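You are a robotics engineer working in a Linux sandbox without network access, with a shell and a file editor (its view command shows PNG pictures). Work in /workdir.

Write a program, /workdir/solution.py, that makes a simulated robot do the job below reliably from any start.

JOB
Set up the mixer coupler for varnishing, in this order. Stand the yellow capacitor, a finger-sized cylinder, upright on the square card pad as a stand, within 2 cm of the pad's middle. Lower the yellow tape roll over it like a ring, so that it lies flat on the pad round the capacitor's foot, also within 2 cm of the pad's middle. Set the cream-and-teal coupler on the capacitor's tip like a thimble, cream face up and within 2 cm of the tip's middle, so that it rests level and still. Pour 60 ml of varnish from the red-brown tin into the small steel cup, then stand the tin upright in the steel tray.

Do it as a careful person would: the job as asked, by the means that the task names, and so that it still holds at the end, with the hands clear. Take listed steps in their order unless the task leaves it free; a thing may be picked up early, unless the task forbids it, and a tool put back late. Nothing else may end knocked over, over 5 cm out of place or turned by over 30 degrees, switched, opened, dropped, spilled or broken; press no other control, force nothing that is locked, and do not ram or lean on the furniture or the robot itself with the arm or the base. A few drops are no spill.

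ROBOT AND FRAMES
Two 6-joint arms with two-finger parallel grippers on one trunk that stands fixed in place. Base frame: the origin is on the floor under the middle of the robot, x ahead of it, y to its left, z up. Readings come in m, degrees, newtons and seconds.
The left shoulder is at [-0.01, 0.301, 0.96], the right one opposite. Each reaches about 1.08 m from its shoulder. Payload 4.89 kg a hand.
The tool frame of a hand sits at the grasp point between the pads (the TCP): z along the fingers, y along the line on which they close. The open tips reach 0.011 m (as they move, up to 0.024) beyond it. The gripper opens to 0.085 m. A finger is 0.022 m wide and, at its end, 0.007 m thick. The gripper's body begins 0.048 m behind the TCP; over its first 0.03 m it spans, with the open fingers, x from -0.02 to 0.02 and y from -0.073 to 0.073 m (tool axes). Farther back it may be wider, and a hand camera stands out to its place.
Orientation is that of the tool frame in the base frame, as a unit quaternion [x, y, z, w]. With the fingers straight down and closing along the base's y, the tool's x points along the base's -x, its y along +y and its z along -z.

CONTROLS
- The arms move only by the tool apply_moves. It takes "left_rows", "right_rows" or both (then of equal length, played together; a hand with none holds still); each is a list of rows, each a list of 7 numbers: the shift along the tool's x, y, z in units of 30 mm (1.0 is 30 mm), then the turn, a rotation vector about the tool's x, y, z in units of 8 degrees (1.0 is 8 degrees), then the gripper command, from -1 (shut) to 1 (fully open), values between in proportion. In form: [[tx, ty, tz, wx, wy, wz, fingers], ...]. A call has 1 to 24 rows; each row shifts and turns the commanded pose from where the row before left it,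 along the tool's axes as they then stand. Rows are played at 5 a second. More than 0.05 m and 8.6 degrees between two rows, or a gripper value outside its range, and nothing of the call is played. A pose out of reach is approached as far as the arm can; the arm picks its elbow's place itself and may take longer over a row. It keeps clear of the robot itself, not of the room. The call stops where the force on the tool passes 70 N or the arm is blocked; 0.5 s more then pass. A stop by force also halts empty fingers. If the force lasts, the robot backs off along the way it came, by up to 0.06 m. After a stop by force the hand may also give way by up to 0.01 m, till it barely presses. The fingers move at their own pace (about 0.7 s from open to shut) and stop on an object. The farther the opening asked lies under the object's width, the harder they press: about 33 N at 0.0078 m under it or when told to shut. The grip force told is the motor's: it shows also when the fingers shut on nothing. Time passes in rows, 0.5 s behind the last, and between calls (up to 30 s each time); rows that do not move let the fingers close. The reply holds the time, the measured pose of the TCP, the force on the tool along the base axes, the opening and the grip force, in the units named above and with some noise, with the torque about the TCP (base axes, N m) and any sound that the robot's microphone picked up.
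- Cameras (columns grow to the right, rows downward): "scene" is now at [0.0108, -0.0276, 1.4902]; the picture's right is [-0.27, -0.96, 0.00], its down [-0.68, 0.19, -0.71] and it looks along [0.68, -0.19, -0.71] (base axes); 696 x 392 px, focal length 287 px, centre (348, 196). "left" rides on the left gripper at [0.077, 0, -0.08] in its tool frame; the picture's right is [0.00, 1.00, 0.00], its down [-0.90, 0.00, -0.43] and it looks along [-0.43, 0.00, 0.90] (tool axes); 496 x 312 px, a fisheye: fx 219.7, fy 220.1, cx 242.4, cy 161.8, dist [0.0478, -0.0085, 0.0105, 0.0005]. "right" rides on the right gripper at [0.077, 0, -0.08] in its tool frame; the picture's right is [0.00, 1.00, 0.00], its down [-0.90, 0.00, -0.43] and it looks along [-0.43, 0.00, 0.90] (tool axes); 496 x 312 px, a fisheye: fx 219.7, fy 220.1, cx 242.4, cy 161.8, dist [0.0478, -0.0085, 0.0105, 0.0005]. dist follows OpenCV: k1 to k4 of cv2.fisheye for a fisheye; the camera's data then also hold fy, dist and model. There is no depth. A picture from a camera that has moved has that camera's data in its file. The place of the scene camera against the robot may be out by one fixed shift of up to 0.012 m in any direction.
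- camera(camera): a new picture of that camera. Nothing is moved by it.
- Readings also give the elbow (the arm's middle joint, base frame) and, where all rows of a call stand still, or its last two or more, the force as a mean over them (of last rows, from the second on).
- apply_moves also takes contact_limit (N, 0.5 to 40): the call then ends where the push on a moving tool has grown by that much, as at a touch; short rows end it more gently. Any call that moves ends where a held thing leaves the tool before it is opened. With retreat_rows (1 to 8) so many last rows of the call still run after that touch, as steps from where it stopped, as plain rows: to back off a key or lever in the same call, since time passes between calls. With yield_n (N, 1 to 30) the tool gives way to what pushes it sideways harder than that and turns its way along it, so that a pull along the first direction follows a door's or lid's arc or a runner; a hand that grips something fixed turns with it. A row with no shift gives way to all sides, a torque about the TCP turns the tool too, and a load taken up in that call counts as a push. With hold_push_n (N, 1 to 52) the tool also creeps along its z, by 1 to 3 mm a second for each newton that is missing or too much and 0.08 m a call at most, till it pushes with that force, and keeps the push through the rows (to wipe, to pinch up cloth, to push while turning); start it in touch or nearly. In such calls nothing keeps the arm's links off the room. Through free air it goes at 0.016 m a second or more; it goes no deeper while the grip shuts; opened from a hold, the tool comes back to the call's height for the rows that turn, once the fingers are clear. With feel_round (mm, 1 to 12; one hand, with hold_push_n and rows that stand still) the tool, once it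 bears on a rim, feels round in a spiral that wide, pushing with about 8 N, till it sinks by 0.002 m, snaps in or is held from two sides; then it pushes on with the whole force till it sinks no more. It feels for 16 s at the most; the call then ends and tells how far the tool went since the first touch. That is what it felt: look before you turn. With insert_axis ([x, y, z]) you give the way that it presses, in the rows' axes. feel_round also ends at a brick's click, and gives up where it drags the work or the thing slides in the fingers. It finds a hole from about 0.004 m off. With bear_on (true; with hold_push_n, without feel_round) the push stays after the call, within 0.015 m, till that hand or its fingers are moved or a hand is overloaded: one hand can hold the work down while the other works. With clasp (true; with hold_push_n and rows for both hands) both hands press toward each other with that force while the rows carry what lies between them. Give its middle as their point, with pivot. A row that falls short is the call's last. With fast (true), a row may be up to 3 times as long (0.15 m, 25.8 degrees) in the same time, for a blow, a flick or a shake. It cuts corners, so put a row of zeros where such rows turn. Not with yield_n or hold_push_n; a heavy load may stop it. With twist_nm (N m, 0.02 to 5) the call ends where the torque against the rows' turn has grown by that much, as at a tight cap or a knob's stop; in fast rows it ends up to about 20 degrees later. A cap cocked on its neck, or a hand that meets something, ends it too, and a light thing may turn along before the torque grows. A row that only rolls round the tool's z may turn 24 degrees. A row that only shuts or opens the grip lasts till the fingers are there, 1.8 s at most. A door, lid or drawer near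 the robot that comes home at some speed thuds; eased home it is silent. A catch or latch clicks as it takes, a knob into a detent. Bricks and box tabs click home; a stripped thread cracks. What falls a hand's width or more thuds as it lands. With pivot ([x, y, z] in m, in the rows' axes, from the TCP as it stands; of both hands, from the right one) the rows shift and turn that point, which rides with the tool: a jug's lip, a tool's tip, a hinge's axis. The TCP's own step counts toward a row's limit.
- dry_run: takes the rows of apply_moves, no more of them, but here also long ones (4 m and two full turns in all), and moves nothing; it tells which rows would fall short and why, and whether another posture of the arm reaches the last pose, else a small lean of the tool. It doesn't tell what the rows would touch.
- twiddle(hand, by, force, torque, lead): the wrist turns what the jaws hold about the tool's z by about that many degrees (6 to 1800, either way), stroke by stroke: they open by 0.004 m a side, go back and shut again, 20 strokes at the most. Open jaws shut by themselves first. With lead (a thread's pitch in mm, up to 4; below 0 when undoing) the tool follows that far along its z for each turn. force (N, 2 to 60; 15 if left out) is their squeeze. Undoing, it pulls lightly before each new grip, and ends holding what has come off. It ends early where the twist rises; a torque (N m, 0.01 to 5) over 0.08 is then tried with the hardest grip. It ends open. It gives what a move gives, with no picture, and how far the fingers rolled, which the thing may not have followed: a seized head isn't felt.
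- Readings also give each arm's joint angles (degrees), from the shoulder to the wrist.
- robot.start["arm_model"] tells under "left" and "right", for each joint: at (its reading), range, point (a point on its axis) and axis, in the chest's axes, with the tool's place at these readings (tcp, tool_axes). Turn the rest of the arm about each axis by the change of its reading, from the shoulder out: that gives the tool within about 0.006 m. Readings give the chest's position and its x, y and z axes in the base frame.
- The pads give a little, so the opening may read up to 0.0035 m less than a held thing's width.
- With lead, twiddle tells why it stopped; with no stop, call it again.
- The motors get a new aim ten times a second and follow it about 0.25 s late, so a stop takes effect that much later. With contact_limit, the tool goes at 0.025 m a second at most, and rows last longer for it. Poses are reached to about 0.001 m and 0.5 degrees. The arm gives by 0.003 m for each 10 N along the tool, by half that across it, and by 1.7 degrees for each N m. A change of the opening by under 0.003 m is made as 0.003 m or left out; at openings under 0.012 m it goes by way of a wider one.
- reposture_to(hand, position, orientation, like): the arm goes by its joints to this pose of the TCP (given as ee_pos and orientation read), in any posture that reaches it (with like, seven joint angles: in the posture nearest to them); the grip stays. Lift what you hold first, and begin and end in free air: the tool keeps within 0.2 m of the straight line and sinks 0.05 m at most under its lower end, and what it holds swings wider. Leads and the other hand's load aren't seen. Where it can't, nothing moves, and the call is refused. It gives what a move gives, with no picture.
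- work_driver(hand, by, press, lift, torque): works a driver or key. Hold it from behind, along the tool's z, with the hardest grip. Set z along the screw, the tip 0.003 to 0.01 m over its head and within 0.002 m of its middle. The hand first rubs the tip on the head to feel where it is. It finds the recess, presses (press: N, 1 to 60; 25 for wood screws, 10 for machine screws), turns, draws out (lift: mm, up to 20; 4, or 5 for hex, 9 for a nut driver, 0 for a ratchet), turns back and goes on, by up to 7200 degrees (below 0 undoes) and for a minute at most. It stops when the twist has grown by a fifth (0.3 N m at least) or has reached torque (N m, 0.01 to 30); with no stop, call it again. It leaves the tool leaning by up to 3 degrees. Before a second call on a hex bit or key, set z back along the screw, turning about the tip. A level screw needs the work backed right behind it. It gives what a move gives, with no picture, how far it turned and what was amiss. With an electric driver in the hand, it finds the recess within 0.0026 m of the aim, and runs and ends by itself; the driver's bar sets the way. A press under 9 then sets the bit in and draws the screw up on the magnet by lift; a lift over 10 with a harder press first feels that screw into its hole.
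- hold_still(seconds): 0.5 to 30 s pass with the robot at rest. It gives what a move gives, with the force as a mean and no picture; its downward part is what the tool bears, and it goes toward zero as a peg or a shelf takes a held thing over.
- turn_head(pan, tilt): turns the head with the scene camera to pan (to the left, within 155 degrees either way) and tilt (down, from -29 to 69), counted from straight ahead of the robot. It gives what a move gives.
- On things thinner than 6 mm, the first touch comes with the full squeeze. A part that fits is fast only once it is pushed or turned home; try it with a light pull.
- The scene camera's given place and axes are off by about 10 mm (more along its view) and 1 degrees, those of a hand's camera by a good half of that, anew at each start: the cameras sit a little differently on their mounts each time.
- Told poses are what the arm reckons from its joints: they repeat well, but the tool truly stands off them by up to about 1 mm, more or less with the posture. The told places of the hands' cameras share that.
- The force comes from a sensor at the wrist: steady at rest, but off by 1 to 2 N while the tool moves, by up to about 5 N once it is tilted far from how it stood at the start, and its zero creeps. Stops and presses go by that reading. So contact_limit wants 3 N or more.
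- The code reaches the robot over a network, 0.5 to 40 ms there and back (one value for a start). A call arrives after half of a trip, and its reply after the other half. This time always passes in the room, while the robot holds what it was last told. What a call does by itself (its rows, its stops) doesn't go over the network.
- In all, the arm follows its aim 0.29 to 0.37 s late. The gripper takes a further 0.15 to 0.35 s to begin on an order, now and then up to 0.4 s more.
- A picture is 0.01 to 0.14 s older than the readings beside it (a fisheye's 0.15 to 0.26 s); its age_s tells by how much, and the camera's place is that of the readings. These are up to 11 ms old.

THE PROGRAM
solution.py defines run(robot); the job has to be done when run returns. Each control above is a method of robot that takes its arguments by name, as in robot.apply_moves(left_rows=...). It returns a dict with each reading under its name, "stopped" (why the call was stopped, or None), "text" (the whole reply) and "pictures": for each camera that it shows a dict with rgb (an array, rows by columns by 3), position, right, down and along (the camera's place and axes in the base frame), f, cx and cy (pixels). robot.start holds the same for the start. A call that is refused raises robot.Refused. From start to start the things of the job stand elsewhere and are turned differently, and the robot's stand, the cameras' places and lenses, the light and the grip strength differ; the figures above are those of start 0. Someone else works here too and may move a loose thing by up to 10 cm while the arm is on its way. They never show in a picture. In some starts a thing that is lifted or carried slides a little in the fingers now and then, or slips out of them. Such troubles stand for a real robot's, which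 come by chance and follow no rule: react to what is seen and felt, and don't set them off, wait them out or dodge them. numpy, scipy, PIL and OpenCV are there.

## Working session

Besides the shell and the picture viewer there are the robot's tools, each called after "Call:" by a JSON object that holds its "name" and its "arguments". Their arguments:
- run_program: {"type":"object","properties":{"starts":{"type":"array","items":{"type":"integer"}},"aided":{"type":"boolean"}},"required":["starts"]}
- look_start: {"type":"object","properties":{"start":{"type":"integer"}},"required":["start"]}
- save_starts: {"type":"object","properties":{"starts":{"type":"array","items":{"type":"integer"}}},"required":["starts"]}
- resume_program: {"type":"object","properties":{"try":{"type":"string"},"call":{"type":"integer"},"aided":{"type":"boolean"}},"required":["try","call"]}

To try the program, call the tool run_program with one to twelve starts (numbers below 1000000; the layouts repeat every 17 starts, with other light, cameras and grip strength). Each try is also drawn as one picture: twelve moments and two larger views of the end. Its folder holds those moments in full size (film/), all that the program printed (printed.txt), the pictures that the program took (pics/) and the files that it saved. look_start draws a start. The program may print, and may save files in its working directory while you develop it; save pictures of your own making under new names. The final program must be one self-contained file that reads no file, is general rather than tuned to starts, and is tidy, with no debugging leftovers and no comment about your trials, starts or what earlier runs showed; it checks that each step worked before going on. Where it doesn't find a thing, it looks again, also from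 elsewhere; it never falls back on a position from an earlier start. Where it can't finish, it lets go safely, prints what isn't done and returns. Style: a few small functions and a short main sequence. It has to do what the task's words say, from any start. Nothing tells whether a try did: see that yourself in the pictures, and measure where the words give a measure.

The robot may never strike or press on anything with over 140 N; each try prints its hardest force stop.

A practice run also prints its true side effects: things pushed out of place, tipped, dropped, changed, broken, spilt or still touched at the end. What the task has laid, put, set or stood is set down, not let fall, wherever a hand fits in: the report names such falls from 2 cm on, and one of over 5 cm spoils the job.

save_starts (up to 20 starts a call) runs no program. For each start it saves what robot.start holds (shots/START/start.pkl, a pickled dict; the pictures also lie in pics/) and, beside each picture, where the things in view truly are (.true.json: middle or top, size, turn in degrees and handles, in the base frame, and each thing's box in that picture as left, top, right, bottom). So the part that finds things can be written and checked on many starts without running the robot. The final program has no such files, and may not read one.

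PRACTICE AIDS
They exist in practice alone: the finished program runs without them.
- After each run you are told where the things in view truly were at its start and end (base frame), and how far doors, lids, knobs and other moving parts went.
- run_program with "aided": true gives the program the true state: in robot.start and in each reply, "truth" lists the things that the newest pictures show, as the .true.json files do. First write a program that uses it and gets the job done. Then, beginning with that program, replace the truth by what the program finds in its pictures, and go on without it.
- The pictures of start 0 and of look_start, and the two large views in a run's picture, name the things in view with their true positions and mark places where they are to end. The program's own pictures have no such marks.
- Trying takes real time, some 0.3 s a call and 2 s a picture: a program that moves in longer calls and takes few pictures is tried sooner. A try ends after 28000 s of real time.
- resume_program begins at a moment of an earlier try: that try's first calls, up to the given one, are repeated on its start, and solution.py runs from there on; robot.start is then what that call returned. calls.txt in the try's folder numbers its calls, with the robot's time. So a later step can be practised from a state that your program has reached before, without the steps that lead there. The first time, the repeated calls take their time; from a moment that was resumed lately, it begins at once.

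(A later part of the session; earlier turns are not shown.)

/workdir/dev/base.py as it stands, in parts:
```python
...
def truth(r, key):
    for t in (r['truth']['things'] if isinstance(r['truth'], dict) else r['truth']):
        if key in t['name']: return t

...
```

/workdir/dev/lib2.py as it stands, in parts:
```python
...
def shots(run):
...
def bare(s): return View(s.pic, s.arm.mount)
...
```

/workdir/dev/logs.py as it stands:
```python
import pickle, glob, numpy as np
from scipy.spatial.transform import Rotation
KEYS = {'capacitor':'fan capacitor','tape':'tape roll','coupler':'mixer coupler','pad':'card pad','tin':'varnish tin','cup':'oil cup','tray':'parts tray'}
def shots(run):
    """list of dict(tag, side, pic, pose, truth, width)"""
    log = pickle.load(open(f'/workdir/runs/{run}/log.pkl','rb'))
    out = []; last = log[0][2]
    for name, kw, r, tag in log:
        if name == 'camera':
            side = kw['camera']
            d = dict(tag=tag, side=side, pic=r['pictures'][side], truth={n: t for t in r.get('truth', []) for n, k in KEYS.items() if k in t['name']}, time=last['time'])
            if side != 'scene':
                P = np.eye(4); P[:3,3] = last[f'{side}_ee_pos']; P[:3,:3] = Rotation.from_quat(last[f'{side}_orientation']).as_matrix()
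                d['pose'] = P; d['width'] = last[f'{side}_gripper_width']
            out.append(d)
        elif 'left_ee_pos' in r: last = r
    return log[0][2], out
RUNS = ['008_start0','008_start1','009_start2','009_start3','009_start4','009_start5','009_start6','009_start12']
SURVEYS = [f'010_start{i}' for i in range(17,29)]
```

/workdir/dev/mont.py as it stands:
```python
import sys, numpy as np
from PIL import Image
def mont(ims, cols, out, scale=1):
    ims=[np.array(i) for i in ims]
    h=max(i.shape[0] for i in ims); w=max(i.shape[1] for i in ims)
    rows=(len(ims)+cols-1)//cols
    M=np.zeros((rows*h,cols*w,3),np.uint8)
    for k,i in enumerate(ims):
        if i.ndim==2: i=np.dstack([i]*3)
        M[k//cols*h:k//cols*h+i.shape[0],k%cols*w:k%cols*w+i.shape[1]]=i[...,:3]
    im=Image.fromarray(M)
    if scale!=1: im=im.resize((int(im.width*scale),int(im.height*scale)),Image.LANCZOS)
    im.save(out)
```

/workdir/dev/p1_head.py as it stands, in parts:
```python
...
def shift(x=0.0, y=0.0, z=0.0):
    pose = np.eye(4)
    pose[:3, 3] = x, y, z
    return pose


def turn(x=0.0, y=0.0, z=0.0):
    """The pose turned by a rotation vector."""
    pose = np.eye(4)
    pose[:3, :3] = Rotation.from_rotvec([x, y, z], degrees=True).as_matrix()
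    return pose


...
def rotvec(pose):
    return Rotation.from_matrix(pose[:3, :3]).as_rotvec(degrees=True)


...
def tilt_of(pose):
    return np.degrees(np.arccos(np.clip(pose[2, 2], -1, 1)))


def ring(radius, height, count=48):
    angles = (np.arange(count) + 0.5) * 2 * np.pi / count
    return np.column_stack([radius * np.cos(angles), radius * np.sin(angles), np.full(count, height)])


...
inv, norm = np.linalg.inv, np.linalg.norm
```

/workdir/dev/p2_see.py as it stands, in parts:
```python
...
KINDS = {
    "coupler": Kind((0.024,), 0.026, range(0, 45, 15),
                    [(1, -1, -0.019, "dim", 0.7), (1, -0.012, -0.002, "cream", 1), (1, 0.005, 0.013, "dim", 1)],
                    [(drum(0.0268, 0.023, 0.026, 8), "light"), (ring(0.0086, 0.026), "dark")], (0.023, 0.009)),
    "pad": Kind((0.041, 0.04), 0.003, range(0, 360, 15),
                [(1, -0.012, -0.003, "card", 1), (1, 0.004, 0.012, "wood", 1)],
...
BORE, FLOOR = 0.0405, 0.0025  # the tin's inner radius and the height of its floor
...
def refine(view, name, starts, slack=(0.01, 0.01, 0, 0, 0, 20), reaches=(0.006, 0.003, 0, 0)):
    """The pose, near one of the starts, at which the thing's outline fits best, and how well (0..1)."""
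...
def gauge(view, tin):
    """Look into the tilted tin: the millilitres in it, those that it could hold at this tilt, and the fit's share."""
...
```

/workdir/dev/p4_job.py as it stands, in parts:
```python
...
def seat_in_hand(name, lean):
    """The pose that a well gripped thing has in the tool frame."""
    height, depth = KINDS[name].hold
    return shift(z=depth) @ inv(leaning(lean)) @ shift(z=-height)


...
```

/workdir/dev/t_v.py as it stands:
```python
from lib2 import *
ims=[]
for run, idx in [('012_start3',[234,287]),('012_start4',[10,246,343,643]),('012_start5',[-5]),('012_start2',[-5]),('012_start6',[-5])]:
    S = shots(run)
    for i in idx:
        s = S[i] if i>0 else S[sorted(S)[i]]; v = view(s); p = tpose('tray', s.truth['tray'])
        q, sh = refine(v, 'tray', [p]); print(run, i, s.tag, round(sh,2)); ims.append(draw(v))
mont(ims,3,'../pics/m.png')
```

View /workdir/pics/m.png

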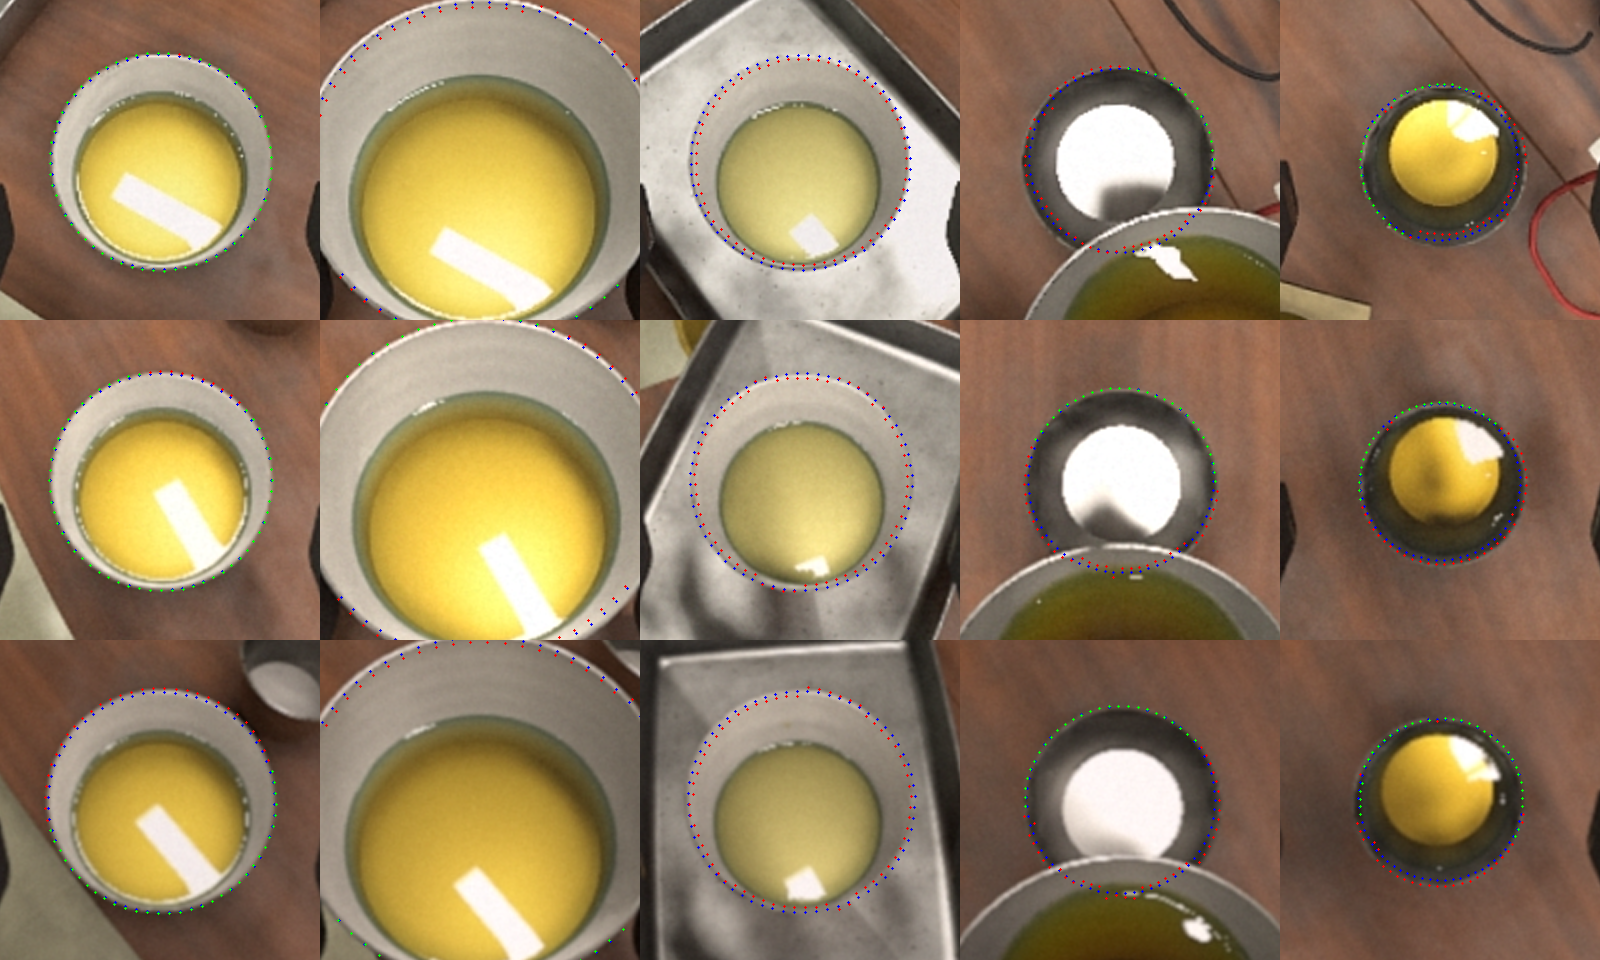

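```bash
cd /workdir/dev; sed -i 's/\[10,246/[11,246/' t_v.py; python t_v.py
```

```text
012_start3 234 close_in:tray:tin<put:tin 0.39
012_start3 287 close_in:tray:tin<put:tin 0.55
012_start4 11 survey 0.42
012_start4 246 close_in:tray:tin<put:tin 0.43
012_start4 343 close_in:tray:tin<put:tin 0.33
012_start4 643 close_in:tray:tin<put:tin 0.76
012_start5 -5 close_in:tray:tin<put:tin 0.89
012_start2 -5 close_in:tray:tin<put:tin 0.6
012_start6 -5 close_in:tray:tin<put:tin 0.62
```

View /workdir/pics/m.png

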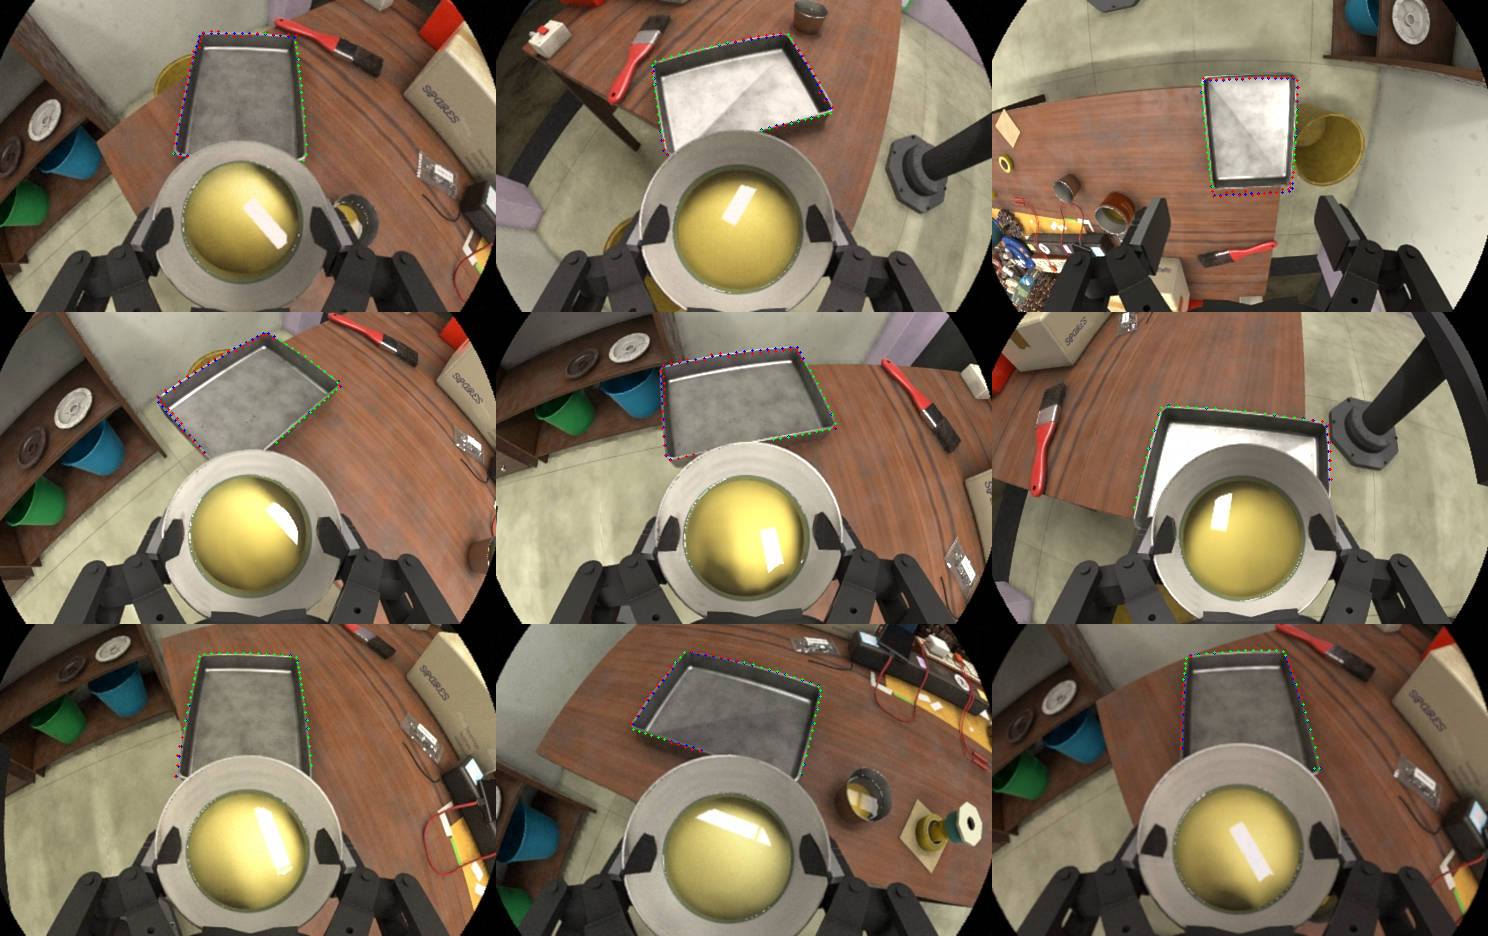

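```bash
cd /workdir/dev; cat > t_tin.py <<'E'
from lib2 import *
from dataclasses import replace
for RF, tone in ((.0387,'glint'),):
  KINDS['open'] = replace(KINDS['tin'], edges=KINDS['tin'].edges+[(ring(RF, FLOOR), tone)])
  for run in ['012_start3','012_start4','012_start6','011_start0']:
    S = shots(run); seat = None; o=[]; t0=time.time()
    for i,s in S.items():
        if s.arm.held != 'tin': seat = None; continue
        if seat is None: seat = seat_in_hand('tin',45); o.append('/')
        v = bare(s); P = s.arm.pose
        starts = [shift(z=-sag) @ P @ turn(y=a) @ seat for sag in (0,.005) for a in (0,-4,4)]
        q, sh = refine(v, 'open', starts, (.003,.001,.003,1,3,0), (.003,.0015,0))
        seat = inv(P) @ q; t = s.truth['tin']; r = rotvec(inv(seat_in_hand('tin',45)) @ seat)
        g = '(%.0f/%.0f)' % gauge(v, q)[:2] if tilt_of(q) > 24 else ''
        o.append(f"{t['tilt']:.0f}:{tilt_of(q)-t['tilt']:+.1f} [{r[0]:.0f},{r[1]:.0f}] {sh:.2f}{g}")
    print(run, RF, ' | '.join(o[:34]), round((time.time()-t0)/len(o),2)); print()
E
python t_tin.py
```

```text
012_start3 0.0387 / | 4:-1.6 [-0,-2] 0.52 | 4:-0.0 [-4,-2] 0.56 | 7:-1.2 [-4,-4] 0.60 | 7:-1.1 [-4,-5] 0.60 | 25:+2.1 [-1,-5] 0.47(134/219) | 28:+2.5 [1,-4] 0.46(131/204) | 27:+1.6 [0,-9] 0.45(138/211) | 31:-0.4 [-0,-11] 0.43(136/198) | 34:+0.8 [-0,-9] 0.43(132/179) | 37:-1.8 [-0,-12] 0.46(131/167) | 40:-1.0 [-0,-11] 0.45(135/148) | 42:-0.1 [-0,-11] 0.50(125/133) | 45:-0.1 [-0,-11] 0.50(124/119) | 45:-0.2 [-0,-11] 0.50(121/121) | 46:-0.9 [0,-11] 0.52(118/117) | 47:-0.1 [0,-11] 0.49(111/110) | 47:-0.1 [0,-11] 0.50(109/109) | 48:-0.4 [0,-11] 0.50(107/105) | 50:-0.8 [0,-11] 0.52(102/98) | 50:-0.1 [0,-11] 0.49(96/95) | 53:-0.7 [0,-11] 0.48(90/85) | 53:-1.0 [0,-11] 0.46(90/86) | 53:-0.5 [0,-11] 0.47(87/84) |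 53:-0.3 [0,-11] 0.48(87/83) | 54:-1.3 [0,-11] 0.47(84/82) | 10:+1.5 [1,-12] 0.45 | / | 1:+2.5 [-1,4] 0.55 | 1:-0.5 [-1,0] 0.58 | 1:+2.0 [-3,1] 0.56 | 1:+2.8 [-4,0] 0.54 0.16

012_start4 0.0387 / | 0:+0.9 [0,1] 0.59 | 0:+0.1 [0,-0] 0.54 | 0:+4.6 [2,-4] 0.57 | 0:+4.5 [0,-5] 0.57 | 32:+1.3 [0,1] 0.43(137/183) | 35:+1.4 [0,2] 0.45(139/174) | 38:-0.1 [0,-0] 0.46(140/160) | 41:-0.9 [-0,-1] 0.48(140/142) | 44:-0.5 [-0,-1] 0.54(128/127) | 47:-0.8 [0,-1] 0.55(114/113) | 50:-1.0 [0,-1] 0.57(101/99) | 52:-0.5 [0,-1] 0.56(88/88) | 54:-1.1 [0,-1] 0.57(82/82) | 54:-0.7 [0,-1] 0.58(82/82) | 54:-0.3 [0,-1] 0.60(79/79) | 6:-1.1 [0,-5] 0.48 | / | 0:+1.1 [-0,-1] 0.60 | / | 0:+0.7 [-0,-1] 0.56 | / | 1:+3.2 [-2,3] 0.55 | 0:+3.7 [-2,3] 0.55 | 1:+2.5 [-3,-2] 0.54 | 1:+0.5 [-1,0] 0.55 0.13

012_start6 0.0387 / | 0:+1.1 [-1,1] 0.58 | 0:+1.4 [-1,1] 0.56 | 0:+4.6 [1,-5] 0.57 | 0:+4.6 [1,-5] 0.54 | 32:+1.0 [-0,1] 0.46(122/190) | 35:-0.3 [-0,-0] 0.47(121/175) | 38:-0.4 [-0,-0] 0.50(121/160) | 41:-0.5 [0,-0] 0.54(120/144) | 43:-0.1 [0,-0] 0.55(121/131) | 46:-0.1 [0,-0] 0.56(114/115) | 49:-0.2 [0,-0] 0.56(100/100) | 52:-0.4 [0,-1] 0.56(89/88) | 55:-0.4 [0,-0] 0.56(77/76) | 58:-0.5 [-0,-0] 0.59(64/66) | 59:-0.3 [0,-0] 0.56(62/62) | 0:+0.9 [1,0] 0.57 | 0:+0.9 [1,1] 0.57 | 0:+0.8 [1,1] 0.57 | 0:+2.8 [-2,-1] 0.57 0.15

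011_start0 0.0387 / | 0:+2.6 [1,3] 0.52 | 0:+3.7 [-2,3] 0.54 | 0:+4.3 [-2,4] 0.53 | 0:+1.5 [-1,-1] 0.52 | 32:+0.6 [-2,0] 0.45(146/188) | 35:+0.2 [-2,0] 0.45(147/177) | 38:+0.2 [-2,-0] 0.44(148/157) | 41:-0.4 [-1,-0] 0.48(145/143) | 44:-0.5 [-0,-0] 0.51(133/128) | 46:-0.4 [1,-0] 0.49(122/119) | 48:-0.2 [1,-0] 0.52(111/108) | 50:+0.3 [1,-0] 0.51(99/96) | 52:+0.1 [1,0] 0.50(91/89) | 52:-0.1 [1,-1] 0.54(88/88) | 0:+4.0 [-2,3] 0.60 | 3:-0.5 [-3,-0] 0.44 | 3:+0.4 [-3,-2] 0.57 | 3:+3.4 [-3,-6] 0.49 0.15
```

```bash
cd /workdir/dev && cat build.sh && cat p1_head.py p2_see.py
```

```text
cd /workdir/dev; cat p1_head.py p2_see.py p3_arm.py p4_job.py $@ > ../solution.py; python -m py_compile ../solution.py; wc -l ../solution.py
"""Stack capacitor, tape roll and coupler on the card pad, pour 60 ml of varnish, put the tin in the tray.

Poses are 4 x 4 matrices in the base frame, lengths are in metres and angles in degrees. A thing's own
frame has its origin in the middle of its foot and z along its axis.
"""
from dataclasses import dataclass

import cv2
import numpy as np
from scipy.optimize import least_squares
from scipy.spatial.transform import Rotation

TABLE = 0.76
CARRY = TABLE + 0.15  # the tool's height on its way from one place to the next
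OPEN = 0.085
DOSE = 60
UP = np.array([0.0, 0.0, 1.0])


class Trouble(Exception):
    """A step did not work out."""


# ---------------------------------------------------------------- geometry

def shift(x=0.0, y=0.0, z=0.0):
    pose = np.eye(4)
    pose[:3, 3] = x, y, z
    return pose


def turn(x=0.0, y=0.0, z=0.0):
    """The pose turned by a rotation vector."""
    pose = np.eye(4)
    pose[:3, :3] = Rotation.from_rotvec([x, y, z], degrees=True).as_matrix()
    return pose


def nudged(pose, numbers):
    """A pose shifted and turned in its own frame."""
    return pose @ shift(*numbers[:3]) @ turn(*numbers[3:6])


def rotvec(pose):
    return Rotation.from_matrix(pose[:3, :3]).as_rotvec(degrees=True)


def apply(pose, points):
    return np.asarray(points) @ pose[:3, :3].T + pose[:3, 3]


def bearing(vector):
    return np.degrees(np.arctan2(vector[1], vector[0]))


def tilt_of(pose):
    return np.degrees(np.arccos(np.clip(pose[2, 2], -1, 1)))


def ring(radius, height, count=48):
    angles = (np.arange(count) + 0.5) * 2 * np.pi / count
    return np.column_stack([radius * np.cos(angles), radius * np.sin(angles), np.full(count, height)])


def drum(radius, low, high, count=48):
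    return np.vstack([ring(radius, low, count), ring(radius, high, count)])


def oblong(length, width, height):
    return np.array([[1, 1, 0], [-1, 1, 0], [-1, -1, 0], [1, -1, 0]]) * [length / 2, width / 2, 0] + height * UP


def leaning(lean):
    """The tool pointing down and, by lean, toward +x, with its camera on the upper side."""
    return turn(y=-lean) @ turn(x=180)


inv, norm = np.linalg.inv, np.linalg.norm


# ---------------------------------------------------------------- the things

@dataclass
class Kind:
    """What a thing looks like and how it is held."""
    half: tuple         # radius, or half length and half width
    height: float
    turns: range        # turns about its axis from which to try its outline
    zones: list         # (share of its height, from and to counted outward from its edge, colour, least share)
    edges: list         # (corners of a convex part, the tone that is high inside it)
    hold: tuple = None  # the grip point's height on the thing and its z in the tool frame

    def outside(self, points):
        """How far points in the thing's frame lie outside its edge, seen from above."""
        if len(self.half) == 1:
            return norm(points[..., :2], axis=-1) - self.half[0]
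        return (abs(points[..., :2]) - self.half).max(-1)

    def parts(self, pose):
        return [(apply(pose, corners), tone) for corners, tone in self.edges]


KINDS = {
    "coupler": Kind((0.024,), 0.026, range(0, 45, 15),
                    [(1, -1, -0.019, "dim", 0.7), (1, -0.012, -0.002, "cream", 1), (1, 0.005, 0.013, "dim", 1)],
                    [(drum(0.0268, 0.023, 0.026, 8), "light"), (ring(0.0086, 0.026), "dark")], (0.023, 0.009)),
    "pad": Kind((0.041, 0.04), 0.003, range(0, 360, 15),
                [(1, -0.012, -0.003, "card", 1), (1, 0.004, 0.012, "wood", 1)],
                [(np.array([[-40, 41, 3], [42, 39.5, 3], [43, -33.5, 3], [-46.5, -38, 3]]) / 1000, "light")]),
    "tray": Kind((0.08, 0.11), 0.035, range(-5, 6, 10), [(1, -1, -0.005, "steel", 1), (1, 0.008, 0.025, "warm", 0.9)],
                 [(oblong(0.16, 0.22, 0.035), "grey")]),
    "tape": Kind((0.026,), 0.018, range(1),
                 [(1, -1, -0.012, "plain", 1), (1, -0.007, -0.001, "sunny", 0.8), (0.5, -0.007, 0, "yellow", 0.4),
                  (1, 0.004, 0.012, "dim", 1)],
                 [(drum(0.0261, 0, 0.018), "yellow"), (ring(0.0173, 0.018), "dark")], (0.0125, 0.015)),
    "capacitor": Kind((0.0133,), 0.052, range(1),
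                      [(1, -1, -0.003, "sunny", 1), (0.5, -1, -0.003, "yellow", 1), (0, -1, -0.003, "yellow", 0.9),
                       (0, 0.003, 0.012, "plain", 0.8)], [(drum(0.0133, 0, 0.0515), "yellow")], (0.036, 0.008)),
    "tin": Kind((0.0415,), 0.065, range(1),
                [(1, -1, -0.005, "yellow", 0.25), (1, -0.012, -0.002, "steel", 0.35), (1, -0.012, -0.002, "lining", 1),
                 (1, 0.004, 0.012, "warm", 1)], [(drum(0.0427, 0.06, 0.065), "grey glint shade")], (0.043, 0.0)),
    "cup": Kind((0.031,), 0.045, range(1),
                [(1, -1, -0.003, "lining", 1), (1, -0.009, -0.002, "cool", 0.8), (1, 0.005, 0.014, "warm", 0.9),
                 (0, 0.008, 0.02, "wood", 0.6)],
                [(ring(0.031, 0.045), "grey glint shade")]),
}
BORE, FLOOR = 0.0405, 0.0025  # the tin's inner radius and the height of its floor


# ---------------------------------------------------------------- seeing

def ramp(values, low, high):
    return np.clip((values - low) / (high - low), 0, 1)


def sample(image, pixels):
    pixels = pixels.astype(np.float32)
    return cv2.remap(image, pixels[..., 0], pixels[..., 1], cv2.INTER_LINEAR)


class View:
    """A hand camera's picture, its colours measured against the wood of the bench."""

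    def __init__(self, picture, mount):
        self.picture, self.mount = picture, mount
        self.told = shift(*picture["position"])
        self.told[:3, :3] = np.column_stack([picture["right"], picture["down"], picture["along"]])
        logs = np.log(cv2.GaussianBlur(picture["rgb"].astype(np.float32), (0, 0), 0.6) + 6)
        r, g, b = logs.transpose(2, 0, 1)
        wood = (abs(r - g - 0.34) < 0.16) & (abs(g - b - 0.21) < 0.19) & (g > 3.7)
        r, g, b = (logs - np.median(logs[wood if wood.any() else g > 0], axis=0)).transpose(2, 0, 1)
        light = (np.exp(g) + np.exp(b)) / 2
        self.tones = {"yellow": np.exp(g) - 0.7 * np.exp(b), "light": light, "dark": -light, "wet": g - b,
                      "grey": 1.5 * (g - r), "blue": 1.3 * (b - (r + g) / 2), "glint": np.log(light) / 2, "shade": -np.log(light) / 2}
        warm, bright = ramp(r - g, -0.2, -0.12), ramp(g, 0.3, 0.55)
        yellow = ramp(g - b, 0.15, 0.28) * ramp(r - g, 0.1, 0)
        steel = (1 - warm) * ramp(g - b, 0.05, -0.03)
        self.colours = {"yellow": yellow, "plain": 1 - yellow, "dim": 1 - bright, "steel": steel, "warm": warm,
                        "cream": ramp(r - g, -0.17, -0.23) * bright * (1 - yellow), "lining": np.maximum(1 - warm, yellow), "cool": 1 - warm,
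                        "card": ramp(r - g, -0.07, -0.15) * bright * (1 - yellow) * ramp(g - b, -0.06, 0),
                        "wood": warm * (1 - bright) * (1 - yellow), "sunny": np.maximum(yellow, bright)}
        rows, columns = np.indices(g.shape)
        self.clear = np.float32((np.hypot(columns - picture["cx"], rows - picture["cy"]) < 240) & (rows < len(g) - 10))

    @property
    def camera(self):
        return self.told @ self.mount

    def pixels(self, points):
        """Where points of the base frame lie in the picture."""
        x, y, z = np.moveaxis(apply(inv(self.camera), points), -1, 0)
        off = np.hypot(x, y) + 1e-9
        angle = np.arctan2(off, z)
        bend = angle * np.polyval([*self.picture["dist"][::-1], 1], angle ** 2) / off
        return np.stack([self.picture["cx"] + self.picture["f"] * x * bend,
                         self.picture["cy"] + self.picture["fy"] * y * bend], -1)

    def shows(self, points):
        """The share of the points that nothing of the hand hides."""
        return float(sample(self.clear, self.pixels(points)[None]).mean())

    def outline(self, corners, count=64):
        """Evenly spaced points round a convex body as the camera sees it, each as a blend of its corners."""
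        seen = apply(inv(self.camera), corners)
        order = cv2.convexHull(np.float32(seen[:, :2] / np.maximum(seen[:, 2:], 1e-3)), returnPoints=False).ravel()
        order = np.append(order, order[0])
        rays = seen[order] / norm(seen[order], axis=1)[:, None]
        way = np.append(0, np.cumsum(norm(np.diff(rays, axis=0), axis=1)))
        stops = (np.arange(count) + 0.5) / count * way[-1]
        return np.column_stack([np.interp(stops, way, order == corner) for corner in range(len(corners))])

    def hide(self, corners):
        cv2.fillPoly(self.clear, [np.int32(self.pixels(self.outline(corners) @ corners).round())], 0)

    def edges(self, corners, tones, reach):
        """Look across a body's outline for its edge: (blends of corners, normals, pixels found, contrasts)."""
        blends = self.outline(corners)
        pixels = self.pixels(blends @ corners)
        scale = self.picture["f"] / norm(corners.mean(0) - self.camera[:3, 3])
        reach = max(2.0, max(reach, 0.0012) * scale)
        along = np.roll(pixels, -1, 0) - np.roll(pixels, 1, 0)
        normals = along[:, ::-1] * [1, -1] / (norm(along, axis=1)[:, None] + 1e-9)
        steps = np.arange(-reach - 2, reach + 2.1, 0.25)
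        lines = pixels[:, None] + steps[:, None] * normals[:, None]
        profiles = np.array([cv2.GaussianBlur(sample(self.tones[tone], lines), (7, 3), 0) for tone in tones.split()])
        drops, steps = (profiles[..., :-12] - profiles[..., 12:]).max(0), steps[7:-7]
        before, drop, after = drops[:, :-2], drops[:, 1:-1], drops[:, 2:]
        peaks = np.maximum(drop, 0) * (drop >= before) * (drop > after)
        best = np.arange(len(pixels)), (peaks * np.exp(-0.5 * (steps / reach) ** 2)).argmax(1)
        fine = np.clip((after - before)[best] / (2 * (2 * drop - before - after)[best] + 1e-9), -1, 1)
        found = pixels + (steps[best[1]] + 0.25 * fine)[:, None] * normals
        shown = sample(self.clear, pixels[None])[0] > 0.5
        return blends[shown], normals[shown] / max(1.0, 0.0008 * scale), found[shown], peaks[best][shown]

    def likeness(self, kind, grid, yaws):
        """For each turn and each place of a grid: how much it looks like the kind, and how well it is seen (0..1)."""
        def mean(image, zone):
            return cv2.filter2D(image, -1, np.float32(zone / zone.sum()), borderType=cv2.BORDER_CONSTANT)

        cell = norm(grid[1, 0] - grid[0, 0])
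        cells = int((norm(kind.half) + 0.025) / cell)
        near = np.dstack([*(np.indices((2 * cells + 1,) * 2) - cells) * cell, np.zeros((2 * cells + 1,) * 2)])
        outsides = [kind.outside(apply(turn(z=-yaw), near)) for yaw in yaws]
        layers = {share: self.pixels(grid + share * kind.height * UP) for share in {zone[0] for zone in kind.zones}}
        likes = 1
        for share, low, high, colour, least in kind.zones:
            clear, coloured = [sample(image, layers[share]) for image in (self.clear, self.clear * self.colours[colour])]
            zones = [(low <= outside) & (outside <= high) for outside in outsides]
            shares = np.array([mean(coloured, zone) / np.maximum(mean(clear, zone), 0.3) for zone in zones])
            likes = likes * ramp(shares, 0.3 * least, least)
        steepness = ((self.camera[2, 3] - grid[..., 2]) / norm(self.camera[:3, 3] - grid, axis=-1)) ** 4
        return likes, steepness * ramp(mean(sample(self.clear, layers[1]), outsides[0] < 0.01), 0.4, 0.9)


def fit(views, bodies, slack, reaches=(0.006, 0.003, 0, 0)):
    """Fit outlines to the edges in the views. bodies(numbers) lists (corners, tone); slack is each number's scale.

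    Returns the numbers and the share of the outlines along which an edge was found.
    """
    def misses(scaled):
        parts = bodies(scaled * slack)
        return np.concatenate([((view.pixels(blends @ parts[part][0]) - found) * normals).sum(1)
                               for view, part, blends, normals, found, _ in marks])

    scaled, slack = np.zeros(len(slack)), np.array(slack)
    for reach in reaches:
        parts = bodies(scaled * slack)
        marks = [(view, part, *view.edges(*parts[part], reach)) for view in views for part in range(len(parts))]
        trust = ramp(np.concatenate([mark[-1] for mark in marks]), 0.03, 0.15)
        if len(trust) < 24 * len(views):
            return scaled * slack, 0.0
        scaled = least_squares(lambda trial: np.append(misses(trial) * trust, trial), scaled,
                               loss="cauchy", f_scale=0.5 + 250 * reach, xtol=1e-3, ftol=1e-4).x
    return scaled * slack, float(np.mean(trust * (abs(misses(scaled)) < 1)))


def refine(view, name, starts, slack=(0.01, 0.01, 0, 0, 0, 20), reaches=(0.006, 0.003, 0, 0)):
    """The pose, near one of the starts, at which the thing's outline fits best, and how well (0..1)."""
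    kind = KINDS[name]
    slack = [*slack[:5], slack[5] * (len(kind.turns) > 1)]
    fits = [(start, *fit([view], lambda numbers: kind.parts(nudged(start, numbers)), slack, reaches)) for start in starts]
    start, numbers, share = max(fits, key=lambda result: result[2])
    return nudged(start, numbers), share


def locate(views, name, middle, reach, taken=()):
    """Search round a middle for the thing, by its colours and then its outline: (pose, sureness 0..1).

    It is not sought where other things stand; taken lists these as (kind, pose).
    """
    kind = KINDS[name]
    cell, rim = max(0.002, kind.half[0] / 14), norm(kind.half) + 0.025
    xs, ys = [np.arange(-far - rim, far + rim, cell) for far in reach]
    grid = np.stack(np.meshgrid(xs, ys, [0], indexing="ij"), -1)[:, :, 0] + middle
    yaws = range(0, 180, 15) if len(kind.half) > 1 else [0]
    likes, weights = map(np.array, zip(*[view.likeness(kind, grid, yaws) for view in views]))
    scores = (likes * weights[:, None]).sum(0) / (weights.sum(0) + 0.1 * weights.max() + 1e-3)
    score = np.sqrt(scores.max(0)) * (abs(xs[:, None]) <= reach[0]) * (abs(ys) <= reach[1])
    for other, pose in taken:
        score *= other.outside(apply(inv(pose), grid)) > 0
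    best = shift(*middle), 0.0
    for _ in range(10):
        row, column = np.unravel_index(score.argmax(), score.shape)
        if score[row, column] > max(best[1], 0.3):
            start = shift(*grid[row, column]) @ turn(z=yaws[scores[:, row, column].argmax()])
            fits = [refine(views[index], name, [start @ turn(z=yaw) for yaw in kind.turns])
                    for index in np.argsort(-weights[:, row, column])[:2]]
            pose, share = max(fits, key=lambda result: result[1])
            sureness = score[row, column] * np.mean([share for _, share in fits])
            best = max(best, (pose, sureness), key=lambda result: result[1])
        score *= norm(grid - grid[row, column], axis=-1) > kind.half[0] + 0.01
    return best


def true_mount(views, name, poses):
    """How the camera really sits, from views of one thing and where each one saw it: (mount, pose, share)."""
    def seated(numbers):
        for view in views:
            view.mount = nudged(np.eye(4), numbers)
        return nudged(poses[0], [*numbers[6:9], 0, 0, numbers[9]])

    def misses(scaled):
        middle = apply(seated(scaled * slack), top)
        return np.append([view.pixels(middle) for view in views] - seen, 0.3 * scaled)

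    kind = KINDS[name]
    top, spin = kind.height * UP, 20 * (len(kind.turns) > 1)
    seen = np.array([view.pixels(apply(pose, top)) for view, pose in zip(views, poses)])
    slack = np.array([0.007] * 3 + [1] * 3 + [0.02, 0.02, 0, 0])
    rough = least_squares(misses, np.zeros(10), loss="soft_l1").x * slack
    fine, share = fit(views, lambda numbers: kind.parts(seated(rough + numbers)),
                      [0.005] * 3 + [1] * 3 + [0.01, 0.01, 0.002, spin], (0.003, 0, 0))
    pose = seated(rough + fine)
    pose[2, 3] = poses[0][2, 3]
    return views[0].mount, pose, share


# ---------------------------------------------------------------- the varnish
# A level is the height of the varnish's surface over the middle of the tin's floor.

def volume(tin, level):
    """Millilitres below a level in a tilted tin."""
    across = np.linspace(-BORE, BORE, 200)
    depths = (level + across * norm(tin[2, :2])) / tin[2, 2]
    return 1e6 * np.pi * BORE ** 2 * np.average(np.maximum(depths, 0), weights=np.sqrt(BORE ** 2 - across ** 2))


def brim(tin):
    """The level at which the varnish runs over the lip."""
    return (KINDS["tin"].height - FLOOR) * tin[2, 2] - BORE * norm(tin[2, :2])


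def pool(tin, level):
    """Corners of the varnish's surface in a tilted tin."""
    corners, uphill = ring(BORE, 0), tin[2, :2]
    depths = (level - corners[:, :2] @ uphill) / tin[2, 2]
    corners[:, :2] += np.outer(np.minimum(depths, 0), uphill) * tin[2, 2] / (uphill @ uphill)
    corners[:, 2] = np.clip(FLOOR + depths, FLOOR, KINDS["tin"].height)
    return apply(tin, corners)


def gauge(view, tin):
    """Look into the tilted tin: the millilitres in it, those that it could hold at this tilt, and the fit's share."""
    def seated(numbers):
        return nudged(tin @ top, numbers) @ inv(top)

    def bodies(numbers):
        pose = seated(numbers)
        return KINDS["tin"].parts(pose) + [(pool(pose, level + numbers[6]), "wet"),
                                           (apply(pose, ring(BORE - 0.0018, FLOOR)), "glint")]

    top = shift(z=KINDS["tin"].height)
    levels = np.arange(0.008 - BORE * norm(tin[2, :2]), brim(tin) + 0.005, 0.001)
    level = max(levels, key=lambda trial: np.minimum(view.edges(pool(tin, trial), "wet", 0)[3], 0.3).sum())
    numbers, share = fit([view], bodies, [0.003, 0.001, 0.003, 1, 2, 0, 0.005], (0.003, 0.0015, 0, 0))
    tin = seated(numbers)
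    return volume(tin, level + numbers[6]), volume(tin, brim(tin)), share
```

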